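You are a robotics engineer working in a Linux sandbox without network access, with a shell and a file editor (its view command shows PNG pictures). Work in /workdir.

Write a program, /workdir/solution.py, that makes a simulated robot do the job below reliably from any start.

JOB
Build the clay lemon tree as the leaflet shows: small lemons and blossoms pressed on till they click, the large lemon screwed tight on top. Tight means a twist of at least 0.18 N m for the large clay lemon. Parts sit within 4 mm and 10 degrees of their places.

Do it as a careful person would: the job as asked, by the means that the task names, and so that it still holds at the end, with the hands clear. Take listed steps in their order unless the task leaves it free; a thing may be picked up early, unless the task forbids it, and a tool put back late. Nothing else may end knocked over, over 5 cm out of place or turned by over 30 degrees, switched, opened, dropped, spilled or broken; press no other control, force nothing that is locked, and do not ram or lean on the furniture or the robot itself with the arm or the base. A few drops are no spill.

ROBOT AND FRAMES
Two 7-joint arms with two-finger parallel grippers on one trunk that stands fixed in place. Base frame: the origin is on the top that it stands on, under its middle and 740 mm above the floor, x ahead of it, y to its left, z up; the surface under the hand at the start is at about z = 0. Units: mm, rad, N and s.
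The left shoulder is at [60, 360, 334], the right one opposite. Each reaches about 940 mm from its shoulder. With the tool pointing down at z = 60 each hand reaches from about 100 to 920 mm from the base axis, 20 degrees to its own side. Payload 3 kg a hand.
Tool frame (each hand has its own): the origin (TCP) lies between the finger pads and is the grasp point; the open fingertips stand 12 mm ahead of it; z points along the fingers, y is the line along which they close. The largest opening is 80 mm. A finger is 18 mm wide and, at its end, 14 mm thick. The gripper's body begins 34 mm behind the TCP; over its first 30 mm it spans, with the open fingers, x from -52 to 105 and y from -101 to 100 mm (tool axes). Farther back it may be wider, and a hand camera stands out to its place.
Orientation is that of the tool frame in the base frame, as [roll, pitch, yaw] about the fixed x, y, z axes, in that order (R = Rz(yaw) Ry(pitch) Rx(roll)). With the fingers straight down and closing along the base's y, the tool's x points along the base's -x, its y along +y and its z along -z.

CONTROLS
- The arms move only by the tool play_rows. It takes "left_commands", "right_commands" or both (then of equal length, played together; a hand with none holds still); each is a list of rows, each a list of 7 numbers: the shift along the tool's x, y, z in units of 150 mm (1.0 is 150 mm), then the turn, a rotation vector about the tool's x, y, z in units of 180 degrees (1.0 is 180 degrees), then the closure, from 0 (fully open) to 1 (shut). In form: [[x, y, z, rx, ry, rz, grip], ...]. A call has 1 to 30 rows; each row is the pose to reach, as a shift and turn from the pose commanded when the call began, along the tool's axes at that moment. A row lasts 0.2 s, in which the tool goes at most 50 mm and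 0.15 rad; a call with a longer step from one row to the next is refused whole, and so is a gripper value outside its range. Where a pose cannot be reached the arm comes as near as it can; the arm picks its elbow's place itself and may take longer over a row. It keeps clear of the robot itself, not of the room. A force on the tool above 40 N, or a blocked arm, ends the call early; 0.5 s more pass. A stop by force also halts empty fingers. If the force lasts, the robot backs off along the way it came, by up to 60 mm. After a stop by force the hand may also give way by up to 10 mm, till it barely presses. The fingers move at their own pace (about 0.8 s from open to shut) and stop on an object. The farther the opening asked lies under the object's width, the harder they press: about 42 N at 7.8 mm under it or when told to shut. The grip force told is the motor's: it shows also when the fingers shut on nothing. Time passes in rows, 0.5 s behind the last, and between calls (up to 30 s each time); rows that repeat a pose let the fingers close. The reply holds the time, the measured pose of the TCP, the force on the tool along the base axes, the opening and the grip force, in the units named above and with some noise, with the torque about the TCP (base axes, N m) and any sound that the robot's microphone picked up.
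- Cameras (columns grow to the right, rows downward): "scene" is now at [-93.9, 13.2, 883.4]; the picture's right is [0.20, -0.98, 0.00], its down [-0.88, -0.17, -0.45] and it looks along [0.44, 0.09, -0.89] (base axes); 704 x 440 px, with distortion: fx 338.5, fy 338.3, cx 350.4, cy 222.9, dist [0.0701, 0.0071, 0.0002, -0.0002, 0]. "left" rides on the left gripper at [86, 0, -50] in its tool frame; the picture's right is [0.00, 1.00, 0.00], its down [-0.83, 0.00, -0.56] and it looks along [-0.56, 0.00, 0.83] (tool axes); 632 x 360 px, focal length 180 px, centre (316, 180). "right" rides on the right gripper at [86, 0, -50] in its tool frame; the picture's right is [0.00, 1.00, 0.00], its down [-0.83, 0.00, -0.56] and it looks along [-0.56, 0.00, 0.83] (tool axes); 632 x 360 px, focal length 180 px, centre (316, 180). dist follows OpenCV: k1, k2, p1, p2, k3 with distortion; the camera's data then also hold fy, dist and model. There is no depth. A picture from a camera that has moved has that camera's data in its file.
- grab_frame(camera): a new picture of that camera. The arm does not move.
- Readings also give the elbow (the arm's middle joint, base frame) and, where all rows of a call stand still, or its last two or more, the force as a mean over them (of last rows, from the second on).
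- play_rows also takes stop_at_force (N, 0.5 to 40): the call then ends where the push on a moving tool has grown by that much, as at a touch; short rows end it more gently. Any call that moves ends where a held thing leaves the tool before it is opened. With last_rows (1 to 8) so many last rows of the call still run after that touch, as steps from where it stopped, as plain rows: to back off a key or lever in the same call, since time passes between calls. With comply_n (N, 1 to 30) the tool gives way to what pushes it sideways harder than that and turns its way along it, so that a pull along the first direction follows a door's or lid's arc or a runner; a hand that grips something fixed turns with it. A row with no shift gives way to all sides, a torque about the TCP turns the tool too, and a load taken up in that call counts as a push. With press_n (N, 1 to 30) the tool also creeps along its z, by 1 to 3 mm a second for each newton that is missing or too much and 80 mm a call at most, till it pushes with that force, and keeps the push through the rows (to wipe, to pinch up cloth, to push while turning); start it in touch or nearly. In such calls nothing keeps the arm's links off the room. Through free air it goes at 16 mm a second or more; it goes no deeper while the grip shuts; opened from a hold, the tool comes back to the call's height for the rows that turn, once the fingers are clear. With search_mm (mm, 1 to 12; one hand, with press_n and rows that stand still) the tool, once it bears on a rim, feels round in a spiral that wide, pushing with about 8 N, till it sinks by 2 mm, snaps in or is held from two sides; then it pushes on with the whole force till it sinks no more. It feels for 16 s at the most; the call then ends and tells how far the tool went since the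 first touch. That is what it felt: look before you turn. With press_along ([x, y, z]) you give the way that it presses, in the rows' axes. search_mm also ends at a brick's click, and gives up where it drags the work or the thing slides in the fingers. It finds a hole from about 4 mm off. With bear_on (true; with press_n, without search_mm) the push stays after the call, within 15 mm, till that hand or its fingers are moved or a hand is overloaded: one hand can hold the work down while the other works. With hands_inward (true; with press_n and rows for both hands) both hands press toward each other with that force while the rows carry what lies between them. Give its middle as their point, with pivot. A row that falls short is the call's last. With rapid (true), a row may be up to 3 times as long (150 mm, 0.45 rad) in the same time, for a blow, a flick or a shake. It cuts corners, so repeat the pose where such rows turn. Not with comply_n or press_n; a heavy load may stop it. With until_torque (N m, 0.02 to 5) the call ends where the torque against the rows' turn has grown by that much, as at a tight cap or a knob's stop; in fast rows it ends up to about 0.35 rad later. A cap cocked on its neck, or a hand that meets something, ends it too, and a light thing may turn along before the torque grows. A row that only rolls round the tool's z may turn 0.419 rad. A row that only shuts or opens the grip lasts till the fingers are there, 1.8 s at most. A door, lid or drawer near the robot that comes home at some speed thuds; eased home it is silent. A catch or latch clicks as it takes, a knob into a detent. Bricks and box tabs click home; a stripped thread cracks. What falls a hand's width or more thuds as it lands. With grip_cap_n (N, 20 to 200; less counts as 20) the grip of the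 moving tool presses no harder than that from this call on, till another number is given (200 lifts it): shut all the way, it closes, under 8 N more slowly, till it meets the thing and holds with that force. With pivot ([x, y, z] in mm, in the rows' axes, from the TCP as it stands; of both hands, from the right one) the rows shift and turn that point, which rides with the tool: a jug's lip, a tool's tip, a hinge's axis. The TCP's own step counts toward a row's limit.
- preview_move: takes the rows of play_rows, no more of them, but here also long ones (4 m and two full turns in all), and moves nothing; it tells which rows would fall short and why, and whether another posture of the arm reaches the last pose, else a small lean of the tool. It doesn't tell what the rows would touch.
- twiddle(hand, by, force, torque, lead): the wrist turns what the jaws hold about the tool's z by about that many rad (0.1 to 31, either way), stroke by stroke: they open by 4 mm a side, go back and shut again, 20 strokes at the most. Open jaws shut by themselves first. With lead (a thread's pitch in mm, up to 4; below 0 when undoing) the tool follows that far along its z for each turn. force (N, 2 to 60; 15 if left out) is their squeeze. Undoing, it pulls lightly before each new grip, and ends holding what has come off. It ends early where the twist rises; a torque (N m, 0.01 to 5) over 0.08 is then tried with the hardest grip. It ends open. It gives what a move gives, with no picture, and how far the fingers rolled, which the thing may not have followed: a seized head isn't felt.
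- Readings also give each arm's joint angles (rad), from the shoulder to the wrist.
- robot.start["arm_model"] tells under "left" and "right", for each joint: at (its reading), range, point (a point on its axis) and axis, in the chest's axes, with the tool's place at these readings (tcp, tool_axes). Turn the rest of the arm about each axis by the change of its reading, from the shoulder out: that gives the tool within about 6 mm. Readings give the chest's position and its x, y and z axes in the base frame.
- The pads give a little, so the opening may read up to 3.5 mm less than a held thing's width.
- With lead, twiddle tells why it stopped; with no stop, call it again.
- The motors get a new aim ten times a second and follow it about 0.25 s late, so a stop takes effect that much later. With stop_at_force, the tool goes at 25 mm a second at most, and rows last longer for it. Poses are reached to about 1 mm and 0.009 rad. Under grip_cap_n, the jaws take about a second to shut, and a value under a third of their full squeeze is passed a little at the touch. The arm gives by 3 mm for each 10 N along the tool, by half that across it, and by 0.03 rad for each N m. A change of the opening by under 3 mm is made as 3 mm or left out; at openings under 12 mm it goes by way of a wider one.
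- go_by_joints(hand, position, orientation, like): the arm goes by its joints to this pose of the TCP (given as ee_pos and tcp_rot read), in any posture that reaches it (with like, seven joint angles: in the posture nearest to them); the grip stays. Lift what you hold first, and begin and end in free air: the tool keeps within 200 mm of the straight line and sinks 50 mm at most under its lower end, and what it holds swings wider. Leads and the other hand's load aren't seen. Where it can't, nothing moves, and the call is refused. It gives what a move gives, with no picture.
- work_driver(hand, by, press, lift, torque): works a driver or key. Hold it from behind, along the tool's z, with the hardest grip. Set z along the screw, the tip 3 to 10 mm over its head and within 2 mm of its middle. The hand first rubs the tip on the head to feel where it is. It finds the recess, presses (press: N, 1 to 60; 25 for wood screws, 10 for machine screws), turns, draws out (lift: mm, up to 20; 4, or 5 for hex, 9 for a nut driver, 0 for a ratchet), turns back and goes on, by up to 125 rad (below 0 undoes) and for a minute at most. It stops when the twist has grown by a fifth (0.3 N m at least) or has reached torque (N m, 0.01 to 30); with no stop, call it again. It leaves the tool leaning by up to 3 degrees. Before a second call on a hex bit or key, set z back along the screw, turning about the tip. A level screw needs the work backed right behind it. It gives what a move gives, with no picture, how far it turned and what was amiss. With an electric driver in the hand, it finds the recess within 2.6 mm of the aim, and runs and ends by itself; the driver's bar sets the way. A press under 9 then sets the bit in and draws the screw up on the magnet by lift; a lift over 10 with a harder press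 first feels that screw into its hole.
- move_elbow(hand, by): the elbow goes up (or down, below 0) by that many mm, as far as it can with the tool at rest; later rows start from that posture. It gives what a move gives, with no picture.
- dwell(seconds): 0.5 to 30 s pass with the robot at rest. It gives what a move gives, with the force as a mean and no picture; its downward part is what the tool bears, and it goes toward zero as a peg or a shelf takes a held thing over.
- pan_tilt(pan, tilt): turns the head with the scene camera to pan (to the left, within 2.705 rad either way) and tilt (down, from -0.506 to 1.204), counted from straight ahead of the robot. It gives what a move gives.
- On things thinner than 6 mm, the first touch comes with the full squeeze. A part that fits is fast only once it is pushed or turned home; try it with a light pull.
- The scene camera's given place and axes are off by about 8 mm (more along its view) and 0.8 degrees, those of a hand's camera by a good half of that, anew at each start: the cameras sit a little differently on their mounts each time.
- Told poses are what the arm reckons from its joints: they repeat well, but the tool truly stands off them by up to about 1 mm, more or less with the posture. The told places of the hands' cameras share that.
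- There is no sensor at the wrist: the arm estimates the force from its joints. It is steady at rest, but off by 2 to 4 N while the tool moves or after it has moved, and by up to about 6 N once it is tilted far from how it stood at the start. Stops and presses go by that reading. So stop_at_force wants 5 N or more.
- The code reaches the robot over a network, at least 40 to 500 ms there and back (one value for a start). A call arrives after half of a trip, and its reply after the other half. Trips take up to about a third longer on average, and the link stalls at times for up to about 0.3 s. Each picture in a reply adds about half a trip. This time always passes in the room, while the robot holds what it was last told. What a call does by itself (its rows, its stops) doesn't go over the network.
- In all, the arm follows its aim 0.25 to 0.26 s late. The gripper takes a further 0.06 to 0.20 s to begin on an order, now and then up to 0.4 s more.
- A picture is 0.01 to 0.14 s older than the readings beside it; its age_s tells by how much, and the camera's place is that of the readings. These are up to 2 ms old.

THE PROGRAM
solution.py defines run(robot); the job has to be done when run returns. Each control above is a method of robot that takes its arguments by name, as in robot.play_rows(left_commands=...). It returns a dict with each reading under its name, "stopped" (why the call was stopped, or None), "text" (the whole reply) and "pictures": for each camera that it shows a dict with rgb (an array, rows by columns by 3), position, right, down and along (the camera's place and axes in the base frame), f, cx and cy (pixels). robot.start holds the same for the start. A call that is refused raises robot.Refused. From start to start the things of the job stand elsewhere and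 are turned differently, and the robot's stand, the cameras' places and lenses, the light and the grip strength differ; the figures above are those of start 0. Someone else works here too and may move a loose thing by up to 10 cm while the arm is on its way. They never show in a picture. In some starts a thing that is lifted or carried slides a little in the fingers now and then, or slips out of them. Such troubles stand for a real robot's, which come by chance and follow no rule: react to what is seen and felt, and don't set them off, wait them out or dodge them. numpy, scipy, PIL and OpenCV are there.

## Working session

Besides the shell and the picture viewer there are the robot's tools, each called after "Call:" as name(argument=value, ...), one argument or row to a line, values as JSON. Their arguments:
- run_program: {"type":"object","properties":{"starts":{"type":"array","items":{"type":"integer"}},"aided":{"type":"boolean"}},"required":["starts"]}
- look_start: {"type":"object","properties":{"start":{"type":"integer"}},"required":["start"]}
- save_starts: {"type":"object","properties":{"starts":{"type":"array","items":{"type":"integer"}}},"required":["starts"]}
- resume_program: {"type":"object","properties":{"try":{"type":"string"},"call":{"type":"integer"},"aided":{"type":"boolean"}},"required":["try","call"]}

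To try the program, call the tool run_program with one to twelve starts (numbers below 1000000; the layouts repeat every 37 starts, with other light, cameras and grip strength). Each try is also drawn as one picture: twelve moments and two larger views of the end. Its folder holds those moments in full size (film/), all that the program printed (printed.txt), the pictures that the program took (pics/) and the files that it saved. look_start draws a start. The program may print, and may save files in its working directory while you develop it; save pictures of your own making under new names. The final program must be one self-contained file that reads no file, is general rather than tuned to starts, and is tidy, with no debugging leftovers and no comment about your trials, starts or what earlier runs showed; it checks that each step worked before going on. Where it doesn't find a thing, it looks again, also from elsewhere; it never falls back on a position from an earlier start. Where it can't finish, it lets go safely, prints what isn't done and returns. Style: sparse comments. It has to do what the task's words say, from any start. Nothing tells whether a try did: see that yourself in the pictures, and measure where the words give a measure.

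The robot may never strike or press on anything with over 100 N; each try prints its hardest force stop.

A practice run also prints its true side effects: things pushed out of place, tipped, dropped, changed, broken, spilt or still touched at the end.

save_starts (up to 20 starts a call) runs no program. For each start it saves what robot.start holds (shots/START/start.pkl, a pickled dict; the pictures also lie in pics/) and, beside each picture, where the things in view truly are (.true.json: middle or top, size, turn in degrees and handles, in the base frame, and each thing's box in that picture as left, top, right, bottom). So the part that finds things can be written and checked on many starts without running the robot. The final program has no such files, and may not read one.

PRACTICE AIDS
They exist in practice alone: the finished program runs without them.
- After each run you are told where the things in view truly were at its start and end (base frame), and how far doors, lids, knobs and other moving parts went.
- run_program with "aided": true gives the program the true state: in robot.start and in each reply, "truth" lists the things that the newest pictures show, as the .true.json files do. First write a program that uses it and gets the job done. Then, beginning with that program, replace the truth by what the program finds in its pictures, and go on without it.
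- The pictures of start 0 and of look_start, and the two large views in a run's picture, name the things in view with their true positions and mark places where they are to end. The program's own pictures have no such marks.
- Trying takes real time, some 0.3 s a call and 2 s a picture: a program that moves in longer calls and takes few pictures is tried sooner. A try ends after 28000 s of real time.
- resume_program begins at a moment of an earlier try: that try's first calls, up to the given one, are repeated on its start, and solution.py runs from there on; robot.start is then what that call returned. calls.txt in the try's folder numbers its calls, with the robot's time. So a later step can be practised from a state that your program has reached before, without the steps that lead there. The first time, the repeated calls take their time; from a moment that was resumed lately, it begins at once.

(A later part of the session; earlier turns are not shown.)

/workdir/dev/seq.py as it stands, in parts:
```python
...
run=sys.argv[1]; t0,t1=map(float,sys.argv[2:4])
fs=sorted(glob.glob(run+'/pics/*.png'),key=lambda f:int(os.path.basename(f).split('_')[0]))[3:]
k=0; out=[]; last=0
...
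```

Call:
run_program(
  starts=[703,717,720,722,726,727,731,732,734,735,738,739],
)

```text
start 703: the program ran to its end; ended at 2089 s after 928 calls; force stops 0; side effects: none; picture: runs/052_start703/film.png
truly, at the start (base frame, mm): majolica pot middle [284.0, 52.0, 100.0], turned -4.0 degrees; long trunk piece middle [240.0, 380.0, 27.0], turned -177.0 degrees; long trunk piece middle [242.0, 459.0, 18.0], turned 31.0 degrees; short trunk piece middle [216.0, 274.0, 18.0], turned -90.0 degrees; large leafy branch middle [368.0, 303.0, 19.0], turned -90.0 degrees; small leafy branch middle [476.0, -289.0, 19.0], turned 84.0 degrees; small clay lemon middle [354.0, -109.0, 25.0], turned -120.0 degrees; small clay lemon middle [363.0, -268.0, 25.0], turned -103.0 degrees; small clay lemon middle [270.0, -236.0, 31.0], turned -90.0 degrees; small clay lemon middle [265.0, -311.0, 25.0], turned -11.0 degrees; white clay blossom middle [437.0, -50.0, 10.0], turned -34.0 degrees; white clay blossom middle [220.0, -129.0, 20.0], turned 83.0 degrees; white clay blossom middle [212.0, -236.0, 20.0], turned -90.0 degrees; white clay blossom middle [212.0, -294.0, 20.0], turned -90.0 degrees; small clay lemon middle [194.0, -51.0, 15.0], turned 115.0 degrees; small clay lemon middle [343.0, -212.0, 25.0], turned -145.0 degrees
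truly, at the end (base frame, mm): majolica pot middle [284.0, 52.0, 100.0], turned -4.0 degrees; long trunk piece middle [284.0, 52.0, 132.0], turned -102.0 degrees; long trunk piece middle [284.0, 52.0, 78.0], turned -76.0 degrees; short trunk piece middle [284.0, 52.0, 177.0], turned -94.0 degrees; large leafy branch middle [285.0, 52.0, 106.0], turned -94.0 degrees; small leafy branch middle [284.0, 52.0, 160.0], turned 176.0 degrees; small clay lemon middle [287.0, 98.0, 181.0], turned 30.0 degrees; small clay lemon middle [281.0, 6.0, 181.0], turned -105.0 degrees; small clay lemon middle [331.0, -1.0, 127.0], turned 15.0 degrees; small clay lemon middle [337.0, 98.0, 127.0], turned 76.0 degrees; white clay blossom middle [290.0, 125.0, 116.0], turned -48.0 degrees; white clay blossom middle [280.0, -22.0, 116.0], turned 159.0 degrees; white clay blossom middle [211.0, 57.0, 116.0], turned 119.0 degrees; white clay blossom middle [359.0, 47.0, 116.0], turned -74.0 degrees; small clay lemon middle [238.0, 55.0, 181.0], turned 75.0 degrees; small clay lemon middle [330.0, 49.0, 181.0], turned -15.0 degrees
Trying again: the small lemon did not click
The lemon tree is built.

start 717: the program ran to its end; ended at 2161 s after 1048 calls; force stops 0; side effects: none; picture: runs/052_start717/film.png
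truly, at the start (base frame, mm): majolica pot middle [356.0, 28.0, 100.0], turned -95.0 degrees; long trunk piece middle [216.0, 390.0, 27.0], turned -90.0 degrees; long trunk piece middle [215.0, 449.0, 18.0], turned 99.0 degrees; short trunk piece middle [216.0, 274.0, 18.0], turned -90.0 degrees; large leafy branch middle [360.0, 344.0, 19.0], turned -77.0 degrees; small leafy branch middle [453.0, -289.0, 19.0], turned -63.0 degrees; small clay lemon middle [202.0, -14.0, 15.0], turned 23.0 degrees; small clay lemon middle [327.0, -275.0, 25.0], turned 155.0 degrees; small clay lemon middle [263.0, -212.0, 25.0], turned -173.0 degrees; small clay lemon middle [210.0, -147.0, 25.0], turned 90.0 degrees; white clay blossom middle [212.0, -119.0, 20.0], turned -90.0 degrees; white clay blossom middle [341.0, -178.0, 20.0], turned -2.0 degrees; white clay blossom middle [130.0, -217.0, 11.0], turned 155.0 degrees; white clay blossom middle [170.0, -310.0, 10.0], turned -136.0 degrees; small clay lemon middle [328.0, -120.0, 31.0], turned -90.0 degrees; small clay lemon middle [454.0, -137.0, 25.0], turned -45.0 degrees
truly, at the end (base frame, mm): majolica pot middle [356.0, 28.0, 100.0], turned -96.0 degrees; long trunk piece middle [356.0, 27.0, 132.0], turned 16.0 degrees; short trunk piece middle [356.0, 27.0, 177.0], turned -171.0 degrees; large leafy branch middle [357.0, 27.0, 106.0], turned -95.0 degrees; small leafy branch middle [356.0, 27.0, 160.0], turned -6.0 degrees; small clay lemon middle [351.0, -18.0, 181.0], turned 105.0 degrees; small clay lemon middle [402.0, 23.0, 181.0], turned -16.0 degrees; small clay lemon middle [312.0, 81.0, 127.0], turned 60.0 degrees; small clay lemon middle [310.0, 32.0, 181.0], turned 149.0 degrees; white clay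 blossom middle [350.0, -46.0, 116.0], turned 48.0 degrees; white clay blossom middle [430.0, 20.0, 116.0], turned 72.0 degrees; white clay blossom middle [364.0, 101.0, 116.0], turned -79.0 degrees; white clay blossom middle [283.0, 34.0, 116.0], turned -177.0 degrees; small clay lemon middle [303.0, -17.0, 127.0], turned -16.0 degrees; small clay lemon middle [361.0, 73.0, 181.0], turned 15.0 degrees; small clay lemon middle [401.0, -27.0, 127.0], turned -90.0 degrees
The lemon tree is built.

start 720: the program ran to its end; ended at 1643 s after 1001 calls; force stops 0; side effects: none; picture: runs/052_start720/film.png
truly, at the start (base frame, mm): majolica pot middle [367.0, 65.0, 100.0], turned 150.0 degrees; long trunk piece middle [279.0, 396.0, 27.0], turned 84.0 degrees; long trunk piece middle [233.0, 442.0, 18.0], turned -55.0 degrees; short trunk piece middle [215.0, 279.0, 18.0], turned 159.0 degrees; large leafy branch middle [357.0, 283.0, 19.0], turned -89.0 degrees; small leafy branch middle [461.0, -290.0, 19.0], turned -108.0 degrees; small clay lemon middle [270.0, -120.0, 31.0], turned -90.0 degrees; small clay lemon middle [270.0, -178.0, 31.0], turned -90.0 degrees; small clay lemon middle [270.0, -236.0, 31.0], turned -90.0 degrees; small clay lemon middle [298.0, -291.0, 24.0], turned -24.0 degrees; white clay blossom middle [212.0, -120.0, 20.0], turned -90.0 degrees; white clay blossom middle [191.0, -305.0, 20.0], turned 147.0 degrees; white clay blossom middle [216.0, -225.0, 20.0], turned -131.0 degrees; white clay blossom middle [338.0, -311.0, 20.0], turned -84.0 degrees; small clay lemon middle [216.0, -44.0, 15.0], turned 43.0 degrees; small clay lemon middle [314.0, -217.0, 25.0], turned 170.0 degrees
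truly, at the end (base frame, mm): majolica pot middle [367.0, 65.0, 100.0], turned 150.0 degrees; long trunk piece middle [367.0, 65.0, 132.0], turned -114.0 degrees; short trunk piece middle [368.0, 65.0, 177.0], turned 57.0 degrees; large leafy branch middle [368.0, 64.0, 106.0], turned -120.0 degrees; small leafy branch middle [368.0, 65.0, 160.0], turned -31.0 degrees; small clay lemon middle [300.0, 47.0, 127.0], turned -83.0 degrees; small clay lemon middle [385.0, -3.0, 127.0], turned -104.0 degrees; small clay lemon middle [435.0, 82.0, 127.0], turned -59.0 degrees; small clay lemon middle [391.0, 105.0, 181.0], turned 90.0 degrees; white clay blossom middle [405.0, 128.0, 116.0], turned -120.0 degrees; white clay blossom middle [304.0, 102.0, 116.0], turned 67.0 degrees; white clay blossom middle [431.0, 27.0, 116.0], turned 152.0 degrees; white clay blossom middle [330.0, 0.0, 116.0], turned -87.0 degrees; small clay lemon middle [328.0, 88.0, 181.0], turned -120.0 degrees; small clay lemon middle [407.0, 42.0, 181.0], turned -31.0 degrees; small clay lemon middle [344.0, 25.0, 181.0], turned 180.0 degrees
Trying again: the long trunk piece does not lie as it did
Trying again: the large branch did not come up
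Trying again: the large lemon is held the wrong way round
The lemon tree is built.

start 722: the program ran to its end; ended at 1422 s after 758 calls; force stops 0; side effects: none; picture: runs/052_start722/film.png
truly, at the start (base frame, mm): majolica pot middle [382.0, -114.0, 100.0], turned -127.0 degrees; long trunk piece middle [308.0, 294.0, 18.0], turned 2.0 degrees; long trunk piece middle [294.0, 138.0, 27.0], turned 177.0 degrees; short trunk piece middle [267.0, 268.0, 18.0], turned 25.0 degrees; large leafy branch middle [418.0, 153.0, 19.0], turned -90.0 degrees; small leafy branch middle [433.0, -455.0, 19.0], turned -150.0 degrees; small clay lemon middle [320.0, -270.0, 31.0], turned -90.0 degrees; small clay lemon middle [320.0, -328.0, 31.0], turned -90.0 degrees; small clay lemon middle [320.0, -386.0, 31.0], turned -90.0 degrees; small clay lemon middle [320.0, -444.0, 31.0], turned -90.0 degrees; white clay blossom middle [254.0, -259.0, 20.0], turned -132.0 degrees; white clay blossom middle [252.0, -338.0, 20.0], turned -129.0 degrees; white clay blossom middle [262.0, -386.0, 20.0], turned -90.0 degrees; small clay lemon middle [383.0, -251.0, 25.0], turned 77.0 degrees; small clay lemon middle [491.0, -269.0, 25.0], turned 97.0 degrees; small clay lemon middle [436.0, -270.0, 31.0], turned -90.0 degrees
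truly, at the end (base frame, mm): majolica pot middle [381.0, -114.0, 100.0], turned -129.0 degrees; long trunk piece middle [380.0, -114.0, 132.0], turned 62.0 degrees; short trunk piece middle [380.0, -114.0, 177.0], turned -102.0 degrees; large leafy branch middle [381.0, -114.0, 106.0], turned -130.0 degrees; small leafy branch middle [381.0, -114.0, 160.0], turned -39.0 degrees; small clay lemon middle [387.0, -184.0, 127.0], turned -77.0 degrees; small clay lemon middle [416.0, -143.0, 181.0], turned -121.0 degrees; small clay lemon middle [374.0, -44.0, 127.0], turned -32.0 degrees; small clay lemon middle [450.0, -107.0, 127.0], turned 133.0 degrees; white clay blossom middle [334.0, -171.0, 116.0], turned -60.0 degrees; white clay blossom middle [438.0, -161.0, 116.0], turned -74.0 degrees; white clay blossom middle [324.0, -67.0, 116.0], turned -74.0 degrees; white clay blossom middle [428.0, -57.0, 116.0], turned -140.0 degrees; small clay lemon middle [352.0, -150.0, 181.0], turned -166.0 degrees; small clay lemon middle [345.0, -85.0, 181.0], turned 75.0 degrees; small clay lemon middle [311.0, -121.0, 127.0], turned -17.0 degrees
The lemon tree is built.

start 726: the program ran to its end; ended at 1510 s after 772 calls; force stops 0; side effects: none; picture: runs/052_start726/film.png
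truly, at the start (base frame, mm): majolica pot middle [327.0, 45.0, 100.0], turned 1.0 degrees; long trunk piece middle [216.0, 390.0, 27.0], turned -90.0 degrees; long trunk piece middle [216.0, 332.0, 27.0], turned -90.0 degrees; large leafy branch middle [370.0, 410.0, 19.0], turned -149.0 degrees; small leafy branch middle [448.0, -280.0, 19.0], turned -172.0 degrees; small clay lemon middle [270.0, -120.0, 31.0], turned -90.0 degrees; small clay lemon middle [270.0, -178.0, 31.0], turned -90.0 degrees; small clay lemon middle [270.0, -236.0, 31.0], turned -90.0 degrees; small clay lemon middle [224.0, -145.0, 24.0], turned 75.0 degrees; white clay blossom middle [213.0, -65.0, 10.0], turned 130.0 degrees; white clay blossom middle [323.0, -239.0, 20.0], turned 174.0 degrees; white clay blossom middle [188.0, -230.0, 20.0], turned -29.0 degrees; white clay blossom middle [213.0, -278.0, 20.0], turned 4.0 degrees; small clay lemon middle [204.0, -332.0, 25.0], turned -68.0 degrees; small clay lemon middle [328.0, -178.0, 31.0], turned -90.0 degrees; small clay lemon middle [386.0, -120.0, 31.0], turned -90.0 degrees
truly, at the end (base frame, mm): majolica pot middle [327.0, 44.0, 100.0], turned 1.0 degrees; short trunk piece middle [327.0, 44.0, 177.0], turned 93.0 degrees; large leafy branch middle [327.0, 43.0, 106.0], turned -179.0 degrees; small leafy branch middle [327.0, 43.0, 160.0], turned -88.0 degrees; small clay lemon middle [279.0, -7.0, 127.0], turned -105.0 degrees; small clay lemon middle [378.0, -5.0, 127.0], turned -91.0 degrees; small clay lemon middle [329.0, -3.0, 181.0], turned -120.0 degrees; small clay lemon middle [325.0, 89.0, 181.0], turned -14.0 degrees; white clay blossom middle [326.0, 117.0, 116.0], turned -98.0 degrees; white clay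 blossom middle [401.0, 45.0, 116.0], turned -173.0 degrees; white clay blossom middle [329.0, -31.0, 116.0], turned -89.0 degrees; white clay blossom middle [253.0, 41.0, 116.0], turned -169.0 degrees; small clay lemon middle [281.0, 42.0, 181.0], turned -30.0 degrees; small clay lemon middle [373.0, 45.0, 181.0], turned -43.0 degrees; small clay lemon middle [277.0, 91.0, 127.0], turned -74.0 degrees; small clay lemon middle [376.0, 94.0, 127.0], turned -45.0 degrees
The lemon tree is built.

start 727: the program ran to its end; ended at 1340 s after 775 calls; force stops 0; side effects: none; picture: runs/052_start727/film.png
truly, at the start (base frame, mm): majolica pot middle [300.0, 52.0, 100.0], turned -59.0 degrees; long trunk piece middle [232.0, 363.0, 27.0], turned 96.0 degrees; long trunk piece middle [298.0, 422.0, 27.0], turned 78.0 degrees; short trunk piece middle [251.0, 281.0, 18.0], turned 70.0 degrees; large leafy branch middle [368.0, 308.0, 19.0], turned -90.0 degrees; small leafy branch middle [447.0, -303.0, 18.0], turned 157.0 degrees; small clay lemon middle [245.0, -111.0, 31.0], turned -92.0 degrees; small clay lemon middle [243.0, -169.0, 31.0], turned -92.0 degrees; small clay lemon middle [288.0, -295.0, 25.0], turned 139.0 degrees; small clay lemon middle [224.0, -263.0, 25.0], turned -42.0 degrees; white clay blossom middle [194.0, -76.0, 20.0], turned -36.0 degrees; white clay blossom middle [190.0, -197.0, 20.0], turned 177.0 degrees; white clay blossom middle [286.0, -229.0, 20.0], turned 160.0 degrees; white clay blossom middle [173.0, -277.0, 20.0], turned 25.0 degrees; small clay lemon middle [303.0, -113.0, 31.0], turned -92.0 degrees; small clay lemon middle [348.0, -288.0, 25.0], turned -68.0 degrees
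truly, at the end (base frame, mm): majolica pot middle [300.0, 52.0, 100.0], turned -59.0 degrees; long trunk piece middle [299.0, 52.0, 132.0], turned -44.0 degrees; short trunk piece middle [300.0, 51.0, 177.0], turned 11.0 degrees; large leafy branch middle [300.0, 51.0, 106.0], turned -58.0 degrees; small leafy branch middle [300.0, 51.0, 160.0], turned -148.0 degrees; small clay lemon middle [368.0, 36.0, 127.0], turned -106.0 degrees; small clay lemon middle [284.0, -17.0, 127.0], turned -93.0 degrees; small clay lemon middle [324.0, 12.0, 181.0], turned -75.0 degrees; small clay lemon middle [275.0, 90.0, 181.0], turned 60.0 degrees; white clay blossom middle [237.0, 12.0, 116.0], turned -30.0 degrees; white clay blossom middle [261.0, 114.0, 116.0], turned -26.0 degrees; white clay blossom middle [339.0, -11.0, 116.0], turned 81.0 degrees; white clay blossom middle [363.0, 91.0, 116.0], turned 13.0 degrees; small clay lemon middle [316.0, 119.0, 127.0], turned -46.0 degrees; small clay lemon middle [261.0, 27.0, 181.0], turned -122.0 degrees; small clay lemon middle [339.0, 76.0, 181.0], turned 30.0 degrees
The lemon tree is built.

start 731: the program ran to its end; ended at 1996 s after 1162 calls; force stops 0; side effects: none; picture: runs/052_start731/film.png
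truly, at the start (base frame, mm): majolica pot middle [237.0, 27.0, 100.0], turned 159.0 degrees; long trunk piece middle [353.0, 479.0, 18.0], turned -118.0 degrees; long trunk piece middle [174.0, 375.0, 27.0], turned 41.0 degrees; short trunk piece middle [281.0, 460.0, 9.0], turned -171.0 degrees; large leafy branch middle [318.0, 303.0, 19.0], turned -90.0 degrees; small leafy branch middle [400.0, -321.0, 19.0], turned -87.0 degrees; small clay lemon middle [220.0, -120.0, 31.0], turned -90.0 degrees; small clay lemon middle [220.0, -178.0, 31.0], turned -90.0 degrees; small clay lemon middle [220.0, -236.0, 31.0], turned -90.0 degrees; small clay lemon middle [220.0, -294.0, 31.0], turned -90.0 degrees; white clay blossom middle [168.0, -326.0, 20.0], turned -109.0 degrees; white clay blossom middle [387.0, -162.0, 20.0], turned -100.0 degrees; white clay blossom middle [168.0, -212.0, 20.0], turned -113.0 degrees; white clay blossom middle [152.0, -164.0, 20.0], turned -101.0 degrees; small clay lemon middle [278.0, -120.0, 31.0], turned -90.0 degrees; small clay lemon middle [278.0, -178.0, 31.0], turned -90.0 degrees
truly, at the end (base frame, mm): majolica pot middle [237.0, 27.0, 100.0], turned 159.0 degrees; short trunk piece middle [238.0, 27.0, 177.0], turned -133.0 degrees; large leafy branch middle [237.0, 27.0, 106.0], turned -112.0 degrees; small leafy branch middle [237.0, 28.0, 160.0], turned 158.0 degrees; small clay lemon middle [173.0, 0.0, 127.0], turned -92.0 degrees; small clay lemon middle [265.0, -38.0, 127.0], turned -45.0 degrees; small clay lemon middle [255.0, 70.0, 181.0], turned -175.0 degrees; small clay lemon middle [302.0, 54.0, 127.0], turned 60.0 degrees; white clay blossom middle [169.0, 55.0, 116.0], turned -110.0 degrees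; white clay blossom middle [306.0, -1.0, 116.0], turned 122.0 degrees; white clay blossom middle [265.0, 96.0, 116.0], turned 168.0 degrees; white clay blossom middle [210.0, -42.0, 116.0], turned -107.0 degrees; small clay lemon middle [280.0, 10.0, 181.0], turned -61.0 degrees; small clay lemon middle [220.0, -15.0, 181.0], turned 13.0 degrees; small clay lemon middle [195.0, 45.0, 181.0], turned 90.0 degrees; small clay lemon middle [210.0, 91.0, 127.0], turned 148.0 degrees
The lemon tree is built.

start 732: the program ran to its end; ended at 2068 s after 1036 calls; force stops 0; side effects: none; picture: runs/052_start732/film.png
truly, at the start (base frame, mm): majolica pot middle [299.0, 77.0, 100.0], turned -154.0 degrees; long trunk piece middle [353.0, 460.0, 18.0], turned 39.0 degrees; long trunk piece middle [242.0, 309.0, 27.0], turned 64.0 degrees; large leafy branch middle [368.0, 303.0, 19.0], turned -90.0 degrees; small leafy branch middle [392.0, -322.0, 19.0], turned 45.0 degrees; small clay lemon middle [270.0, -120.0, 31.0], turned -90.0 degrees; small clay lemon middle [295.0, -181.0, 24.0], turned -39.0 degrees; small clay lemon middle [270.0, -236.0, 31.0], turned -90.0 degrees; small clay lemon middle [270.0, -294.0, 31.0], turned -90.0 degrees; white clay blossom middle [199.0, -86.0, 20.0], turned 102.0 degrees; white clay blossom middle [212.0, -178.0, 20.0], turned -90.0 degrees; white clay blossom middle [203.0, -222.0, 20.0], turned 171.0 degrees; white clay blossom middle [170.0, -289.0, 10.0], turned 93.0 degrees; small clay lemon middle [341.0, -102.0, 25.0], turned 119.0 degrees; small clay lemon middle [365.0, -205.0, 25.0], turned 141.0 degrees; small clay lemon middle [448.0, -84.0, 25.0], turned -38.0 degrees
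truly, at the end (base frame, mm): majolica pot middle [299.0, 76.0, 100.0], turned -154.0 degrees; long trunk piece middle [299.0, 76.0, 132.0], turned -72.0 degrees; long trunk piece middle [299.0, 76.0, 78.0], turned 76.0 degrees; short trunk piece middle [299.0, 76.0, 177.0], turned 148.0 degrees; large leafy branch middle [300.0, 75.0, 106.0], turned -65.0 degrees; small leafy branch middle [300.0, 76.0, 160.0], turned 116.0 degrees; small clay lemon middle [276.0, 10.0, 127.0], turned 179.0 degrees; small clay lemon middle [319.0, 34.0, 181.0], turned -91.0 degrees; small clay lemon middle [323.0, 141.0, 127.0], turned -105.0 degrees; small clay lemon middle [365.0, 51.0, 127.0], turned -151.0 degrees; white clay blossom middle [233.0, 44.0, 116.0], turned 80.0 degrees; white clay blossom middle [331.0, 8.0, 116.0], turned -137.0 degrees; white clay blossom middle [367.0, 107.0, 116.0], turned 61.0 degrees; white clay blossom middle [268.0, 142.0, 116.0], turned 179.0 degrees; small clay lemon middle [258.0, 56.0, 181.0], turned -121.0 degrees; small clay lemon middle [341.0, 96.0, 181.0], turned 14.0 degrees
The lemon tree is built.

start 734: the program ran to its end; ended at 2053 s after 1092 calls; force stops 0; side effects: none; picture: runs/052_start734/film.png
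truly, at the start (base frame, mm): majolica pot middle [310.0, 50.0, 100.0], turned 114.0 degrees; long trunk piece middle [261.0, 458.0, 18.0], turned 113.0 degrees; long trunk piece middle [325.0, 442.0, 11.0], turned 5.0 degrees; short trunk piece middle [227.0, 270.0, 18.0], turned -17.0 degrees; large leafy branch middle [362.0, 298.0, 19.0], turned -90.0 degrees; small leafy branch middle [427.0, -296.0, 19.0], turned -133.0 degrees; small clay lemon middle [268.0, -111.0, 31.0], turned -88.0 degrees; small clay lemon middle [270.0, -168.0, 31.0], turned -88.0 degrees; small clay lemon middle [272.0, -226.0, 31.0], turned -88.0 degrees; small clay lemon middle [288.0, -314.0, 25.0], turned -65.0 degrees; white clay blossom middle [194.0, -84.0, 20.0], turned -150.0 degrees; white clay blossom middle [142.0, -153.0, 11.0], turned -13.0 degrees; white clay blossom middle [190.0, -243.0, 20.0], turned -69.0 degrees; white clay blossom middle [216.0, -287.0, 20.0], turned -88.0 degrees; small clay lemon middle [325.0, -108.0, 31.0], turned -88.0 degrees; small clay lemon middle [394.0, -129.0, 25.0], turned 129.0 degrees
truly, at the end (base frame, mm): majolica pot middle [310.0, 50.0, 100.0], turned 115.0 degrees; long trunk piece middle [310.0, 50.0, 132.0], turned 45.0 degrees; short trunk piece middle [310.0, 50.0, 177.0], turned -96.0 degrees; large leafy branch middle [310.0, 50.0, 106.0], turned -66.0 degrees; small leafy branch middle [310.0, 50.0, 160.0], turned 115.0 degrees; small clay lemon middle [286.0, -16.0, 127.0], turned -118.0 degrees; small clay lemon middle [335.0, 115.0, 127.0], turned 136.0 degrees; small clay lemon middle [376.0, 25.0, 127.0], turned -149.0 degrees; small clay lemon middle [329.0, 8.0, 181.0], turned -75.0 degrees; white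 clay blossom middle [341.0, -18.0, 116.0], turned 3.0 degrees; white clay blossom middle [280.0, 117.0, 116.0], turned 166.0 degrees; white clay blossom middle [378.0, 80.0, 116.0], turned -45.0 degrees; white clay blossom middle [243.0, 19.0, 116.0], turned -119.0 degrees; small clay lemon middle [245.0, 74.0, 127.0], turned -29.0 degrees; small clay lemon middle [351.0, 69.0, 181.0], turned 0.0 degrees; small clay lemon middle [268.0, 30.0, 181.0], turned -120.0 degrees
Trying again: the small lemon did not click
Trying again: the blossom is not where it was
Trying again: the blossom is not where it was
Trying again: the large lemon is not where it was
The lemon tree is built.

start 735: the program ran to its end; ended at 1782 s after 1001 calls; force stops 0; side effects: none; picture: runs/052_start735/film.png
truly, at the start (base frame, mm): majolica pot middle [344.0, 43.0, 100.0], turned 173.0 degrees; long trunk piece middle [250.0, 342.0, 27.0], turned 165.0 degrees; long trunk piece middle [272.0, 453.0, 11.0], turned 172.0 degrees; short trunk piece middle [354.0, 460.0, 9.0], turned -167.0 degrees; large leafy branch middle [368.0, 303.0, 19.0], turned -90.0 degrees; small leafy branch middle [393.0, -322.0, 19.0], turned -42.0 degrees; small clay lemon middle [270.0, -120.0, 31.0], turned -90.0 degrees; small clay lemon middle [270.0, -178.0, 31.0], turned -90.0 degrees; small clay lemon middle [270.0, -236.0, 31.0], turned -90.0 degrees; small clay lemon middle [270.0, -294.0, 31.0], turned -90.0 degrees; white clay blossom middle [210.0, -78.0, 20.0], turned 43.0 degrees; white clay blossom middle [148.0, -175.0, 11.0], turned 108.0 degrees; white clay blossom middle [212.0, -236.0, 20.0], turned -90.0 degrees; white clay blossom middle [212.0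, -294.0, 20.0], turned -90.0 degrees; small clay lemon middle [449.0, -96.0, 25.0], turned 32.0 degrees; small clay lemon middle [328.0, -178.0, 31.0], turned -90.0 degrees
truly, at the end (base frame, mm): majolica pot middle [344.0, 43.0, 100.0], turned 173.0 degrees; long trunk piece middle [344.0, 43.0, 132.0], turned -66.0 degrees; short trunk piece middle [344.0, 43.0, 177.0], turned 81.0 degrees; large leafy branch middle [344.0, 43.0, 106.0], turned -97.0 degrees; small leafy branch middle [344.0, 43.0, 160.0], turned -7.0 degrees; small clay lemon middle [301.0, 98.0, 127.0], turned -75.0 degrees; small clay lemon middle [399.0, 86.0, 127.0], turned -90.0 degrees; small clay lemon middle [289.0, -1.0, 127.0], turned -60.0 degrees; small clay lemon middle [388.0, -13.0, 127.0], turned 15.0 degrees; white clay blossom middle [335.0, -31.0, 116.0], turned -171.0 degrees; white clay blossom middle [271.0, 51.0, 116.0], turned 69.0 degrees; white clay blossom middle [353.0, 116.0, 116.0], turned -132.0 degrees; white clay blossom middle [418.0, 34.0, 116.0], turned -75.0 degrees; small clay lemon middle [339.0, -3.0, 181.0], turned -75.0 degrees; small clay lemon middle [390.0, 37.0, 181.0], turned -60.0 degrees; small clay lemon middle [299.0, 49.0, 181.0], turned -180.0 degrees
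Trying again: the small lemon does not lie as it did
The lemon tree is built.

start 738: the program ran to its end; ended at 1515 s after 793 calls; force stops 0; side effects: none; picture: runs/052_start738/film.png
truly, at the start (base frame, mm): majolica pot middle [378.0, 41.0, 100.0], turned 78.0 degrees; long trunk piece middle [261.0, 462.0, 18.0], turned 58.0 degrees; long trunk piece middle [238.0, 351.0, 27.0], turned 125.0 degrees; short trunk piece middle [238.0, 275.0, 18.0], turned -118.0 degrees; large leafy branch middle [417.0, 390.0, 19.0], turned 88.0 degrees; small leafy branch middle [460.0, -277.0, 19.0], turned -117.0 degrees; small clay lemon middle [270.0, -120.0, 31.0], turned -90.0 degrees; small clay lemon middle [270.0, -178.0, 31.0], turned -90.0 degrees; small clay lemon middle [298.0, -251.0, 25.0], turned 140.0 degrees; small clay lemon middle [294.0, -321.0, 25.0], turned -39.0 degrees; white clay blossom middle [189.0, -102.0, 20.0], turned 28.0 degrees; white clay blossom middle [212.0, -178.0, 20.0], turned -90.0 degrees; white clay blossom middle [192.0, -244.0, 20.0], turned 2.0 degrees; white clay blossom middle [212.0, -294.0, 20.0], turned -90.0 degrees; small clay lemon middle [328.0, -120.0, 31.0], turned -90.0 degrees; small clay lemon middle [380.0, -143.0, 24.0], turned 79.0 degrees
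truly, at the end (base frame, mm): majolica pot middle [378.0, 41.0, 100.0], turned 78.0 degrees; long trunk piece middle [378.0, 42.0, 78.0], turned 48.0 degrees; short trunk piece middle [378.0, 41.0, 177.0], turned -141.0 degrees; large leafy branch middle [378.0, 41.0, 106.0], turned 78.0 degrees; small leafy branch middle [378.0, 41.0, 160.0], turned -102.0 degrees; small clay lemon middle [319.0, 3.0, 127.0], turned -30.0 degrees; small clay lemon middle [416.0, -17.0, 127.0], turned -104.0 degrees; small clay lemon middle [388.0, 86.0, 181.0], turned -134.0 degrees; small clay lemon middle [368.0, -4.0, 181.0], turned -59.0 degrees; white clay blossom middle [394.0, 114.0, 116.0], turned -107.0 degrees; white clay blossom middle [306.0, 57.0, 116.0], turned -162.0 degrees; white clay blossom middle [363.0, -31.0, 116.0], turned 116.0 degrees; white clay blossom middle [451.0, 26.0, 116.0], turned -44.0 degrees; small clay lemon middle [437.0, 79.0, 127.0], turned -89.0 degrees; small clay lemon middle [423.0, 31.0, 181.0], turned 16.0 degrees; small clay lemon middle [333.0, 51.0, 181.0], turned -59.0 degrees
Trying again: the short trunk piece is not where it was
The lemon tree is built.

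start 739: the program ran to its end; ended at 1387 s after 849 calls; force stops 0; side effects: none; picture: runs/052_start739/film.png
truly, at the start (base frame, mm): majolica pot middle [355.0, 31.0, 100.0], turned -49.0 degrees; long trunk piece middle [239.0, 380.0, 27.0], turned -48.0 degrees; long trunk piece middle [360.0, 384.0, 27.0], turned -21.0 degrees; short trunk piece middle [229.0, 282.0, 18.0], turned 146.0 degrees; large leafy branch middle [365.0, 268.0, 19.0], turned -91.0 degrees; small leafy branch middle [471.0, -298.0, 19.0], turned 38.0 degrees; small clay lemon middle [270.0, -120.0, 31.0], turned -90.0 degrees; small clay lemon middle [165.0, -196.0, 15.0], turned 162.0 degrees; small clay lemon middle [299.0, -257.0, 25.0], turned 158.0 degrees; small clay lemon middle [455.0, -128.0, 25.0], turned -48.0 degrees; white clay blossom middle [202.0, -329.0, 20.0], turned -160.0 degrees; white clay blossom middle [202.0, -272.0, 20.0], turned -63.0 degrees; white clay blossom middle [217.0, -135.0, 20.0], turned -90.0 degrees; white clay blossom middle [322.0, -305.0, 20.0], turned -92.0 degrees; small clay lemon middle [238.0, -38.0, 15.0], turned -91.0 degrees; small clay lemon middle [291.0, -212.0, 24.0], turned -61.0 degrees
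truly, at the end (base frame, mm): majolica pot middle [355.0, 31.0, 100.0], turned -49.0 degrees; long trunk piece middle [355.0, 32.0, 132.0], turned 7.0 degrees; short trunk piece middle [356.0, 32.0, 177.0], turned 97.0 degrees; large leafy branch middle [355.0, 31.0, 106.0], turned -49.0 degrees; small leafy branch middle [356.0, 32.0, 160.0], turned 131.0 degrees; small clay lemon middle [425.0, 26.0, 127.0], turned -105.0 degrees; small clay lemon middle [321.0, 2.0, 181.0], turned -45.0 degrees; small clay lemon middle [350.0, -39.0, 127.0], turned -76.0 degrees; small clay lemon middle [390.0, 62.0, 181.0], turned 1.0 degrees; white clay blossom middle [412.0, 79.0, 116.0], turned -147.0 degrees; white clay blossom middle [307.0, 87.0, 116.0], turned -121.0 degrees; white clay blossom middle [299.0, -17.0, 116.0], turned -106.0 degrees; white clay blossom middle [404.0, -25.0, 116.0], turned -89.0 degrees; small clay lemon middle [286.0, 36.0, 127.0], turned 59.0 degrees; small clay lemon middle [386.0, -3.0, 181.0], turned -165.0 degrees; small clay lemon middle [361.0, 101.0, 127.0], turned -75.0 degrees
The lemon tree is built.
```

```bash
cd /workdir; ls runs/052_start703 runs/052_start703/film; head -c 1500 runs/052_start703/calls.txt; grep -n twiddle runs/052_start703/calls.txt
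```

```text
runs/052_start703:
calls.txt
film
film.png
pics
printed.txt
solution.py

runs/052_start703/film:
00_0s.png
01_47s.png
02_86s.png
03_144s.png
04_270s.png
05_490s.png
06_689s.png
07_951s.png
08_1171s.png
09_1444s.png
10_1693s.png
11_2089s.png
1 1.0 s play_rows
2 3.3 s play_rows
3 4.5 s play_rows
4 5.9 s play_rows
5 8.3 s go_by_joints
6 10.5 s go_by_joints
7 12.1 s pan_tilt
8 12.6 s grab_frame
9 14.2 s play_rows
10 17.1 s go_by_joints
11 18.3 s play_rows
12 18.8 s grab_frame
13 20.7 s go_by_joints
14 21.9 s play_rows
15 22.4 s grab_frame
16 26.5 s go_by_joints
17 27.8 s play_rows
18 28.3 s grab_frame
19 34.0 s go_by_joints
20 35.3 s play_rows
21 35.8 s grab_frame
22 39.0 s go_by_joints
23 40.3 s go_by_joints
24 41.6 s go_by_joints
25 46.9 s go_by_joints
26 48.1 s play_rows
27 48.6 s grab_frame
28 50.1 s play_rows
29 53.8 s go_by_joints
30 55.0 s play_rows
31 55.5 s grab_frame
32 60.8 s go_by_joints
33 62.1 s play_rows
34 62.6 s grab_frame
35 66.3 s go_by_joints
36 67.7 s play_rows
37 68.2 s grab_frame
38 71.3 s play_rows
39 74.3 s go_by_joints
40 75.5 s play_rows
41 76.1 s grab_frame
42 80.5 s go_by_joints
43 81.7 s play_rows
44 82.2 s grab_frame
45 86.1 s go_by_joints
46 87.4 s go_by_joints
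47 88.6 s play_rows
48 89.1 s grab_frame
49 93.9 s go_by_joints
50 95.2 s play_rows
51 95.8 s grab_frame
52 101.2 s play_rows
53 103.9 s go_by_joints
54 106.9 s go_by_joints
55 108.2 s play_rows
56 108.8 s grab_frame
57 110.7 s go_by_joints
58 111.9 s go_by_joints
59 113.1 s play_rows
60 113.6 s grab_frame
61 118.1 s go_by_joints
62 119.4 s play_rows
63 119.9 s grab_frame
64 122.8 s go_by_joints
65 125.5 s go_by_joints
66 126.8 s go_by_joints
67 128.0 s go_by_joints
68 130.9 s go_by_joints
69 132.2 s play_rows
70 132.7 s grab_f918:918 2010.4 s twiddle
919:919 2064.2 s twiddle
920:920 2080.0 s twiddle
```

View /workdir/runs/052_start703/film.png

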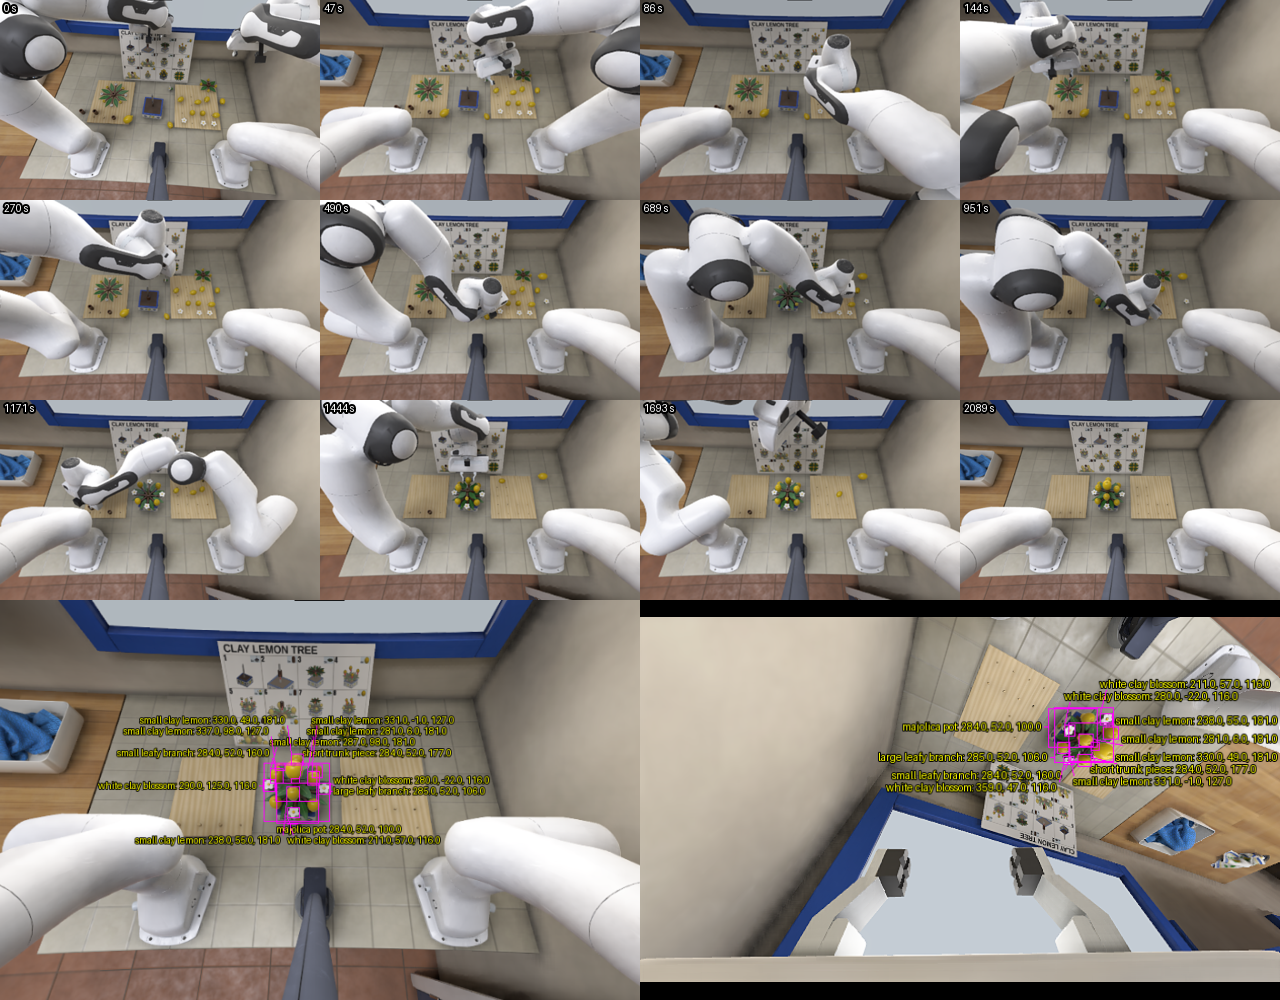

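```bash
cd /workdir && cat > dev/ends.py <<'E'
import sys, glob, cv2, numpy as np
run=sys.argv[1]
A=[];B=[]
for d in sorted(glob.glob(f'runs/{run}_start*')):
    n=d.split('start')[1]
    f=sorted(glob.glob(d+'/film/*.png'))[-1]
    a=cv2.imread(f); h,w=a.shape[:2]
    a=cv2.resize(a[int(h*.2):int(h*.85), int(w*.15):int(w*.85)],(540,315),interpolation=cv2.INTER_CUBIC)
    cv2.putText(a,n,(5,20),0,.7,(0,0,255),2); A.append(a)
    p=sorted(glob.glob(d+'/pics/*.png'))[-1]
    b=cv2.imread(p); b=cv2.resize(b[20:360,146:486],(420,420),interpolation=cv2.INTER_CUBIC)
    cv2.putText(b,n,(5,20),0,.7,(0,0,255),2); B.append(b)
def grid(L,c):
    while len(L)%c: L.append(np.zeros_like(L[0]))
    return np.vstack([np.hstack(L[i:i+c]) for i in range(0,len(L),c)])
cv2.imwrite(f'/tmp/ends_{run}_a.png',grid(A,3)); cv2.imwrite(f'/tmp/ends_{run}_b.png',grid(B,4))
E
python dev/ends.py 052; for d in runs/052_start*; do echo $d $(grep -c twiddle $d/calls.txt) $(ls $d/pics/*.png | wc -l) $(ls $d/pics/*.png | tail -1); done
```

```text
runs/052_start703 3 168 runs/052_start703/pics/990_right.png
runs/052_start717 3 183 runs/052_start717/pics/999_left.png
runs/052_start720 3 178 runs/052_start720/pics/997_left.png
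runs/052_start722 3 131 runs/052_start722/pics/816_left.png
runs/052_start726 3 132 runs/052_start726/pics/834_right.png
runs/052_start727 3 136 runs/052_start727/pics/834_right.png
runs/052_start731 3 174 runs/052_start731/pics/993_right.png
runs/052_start732 3 162 runs/052_start732/pics/996_right.png
runs/052_start734 3 203 runs/052_start734/pics/995_right.png
runs/052_start735 3 174 runs/052_start735/pics/997_right.png
runs/052_start738 3 142 runs/052_start738/pics/852_right.png
runs/052_start739 3 156 runs/052_start739/pics/909_right.png
```

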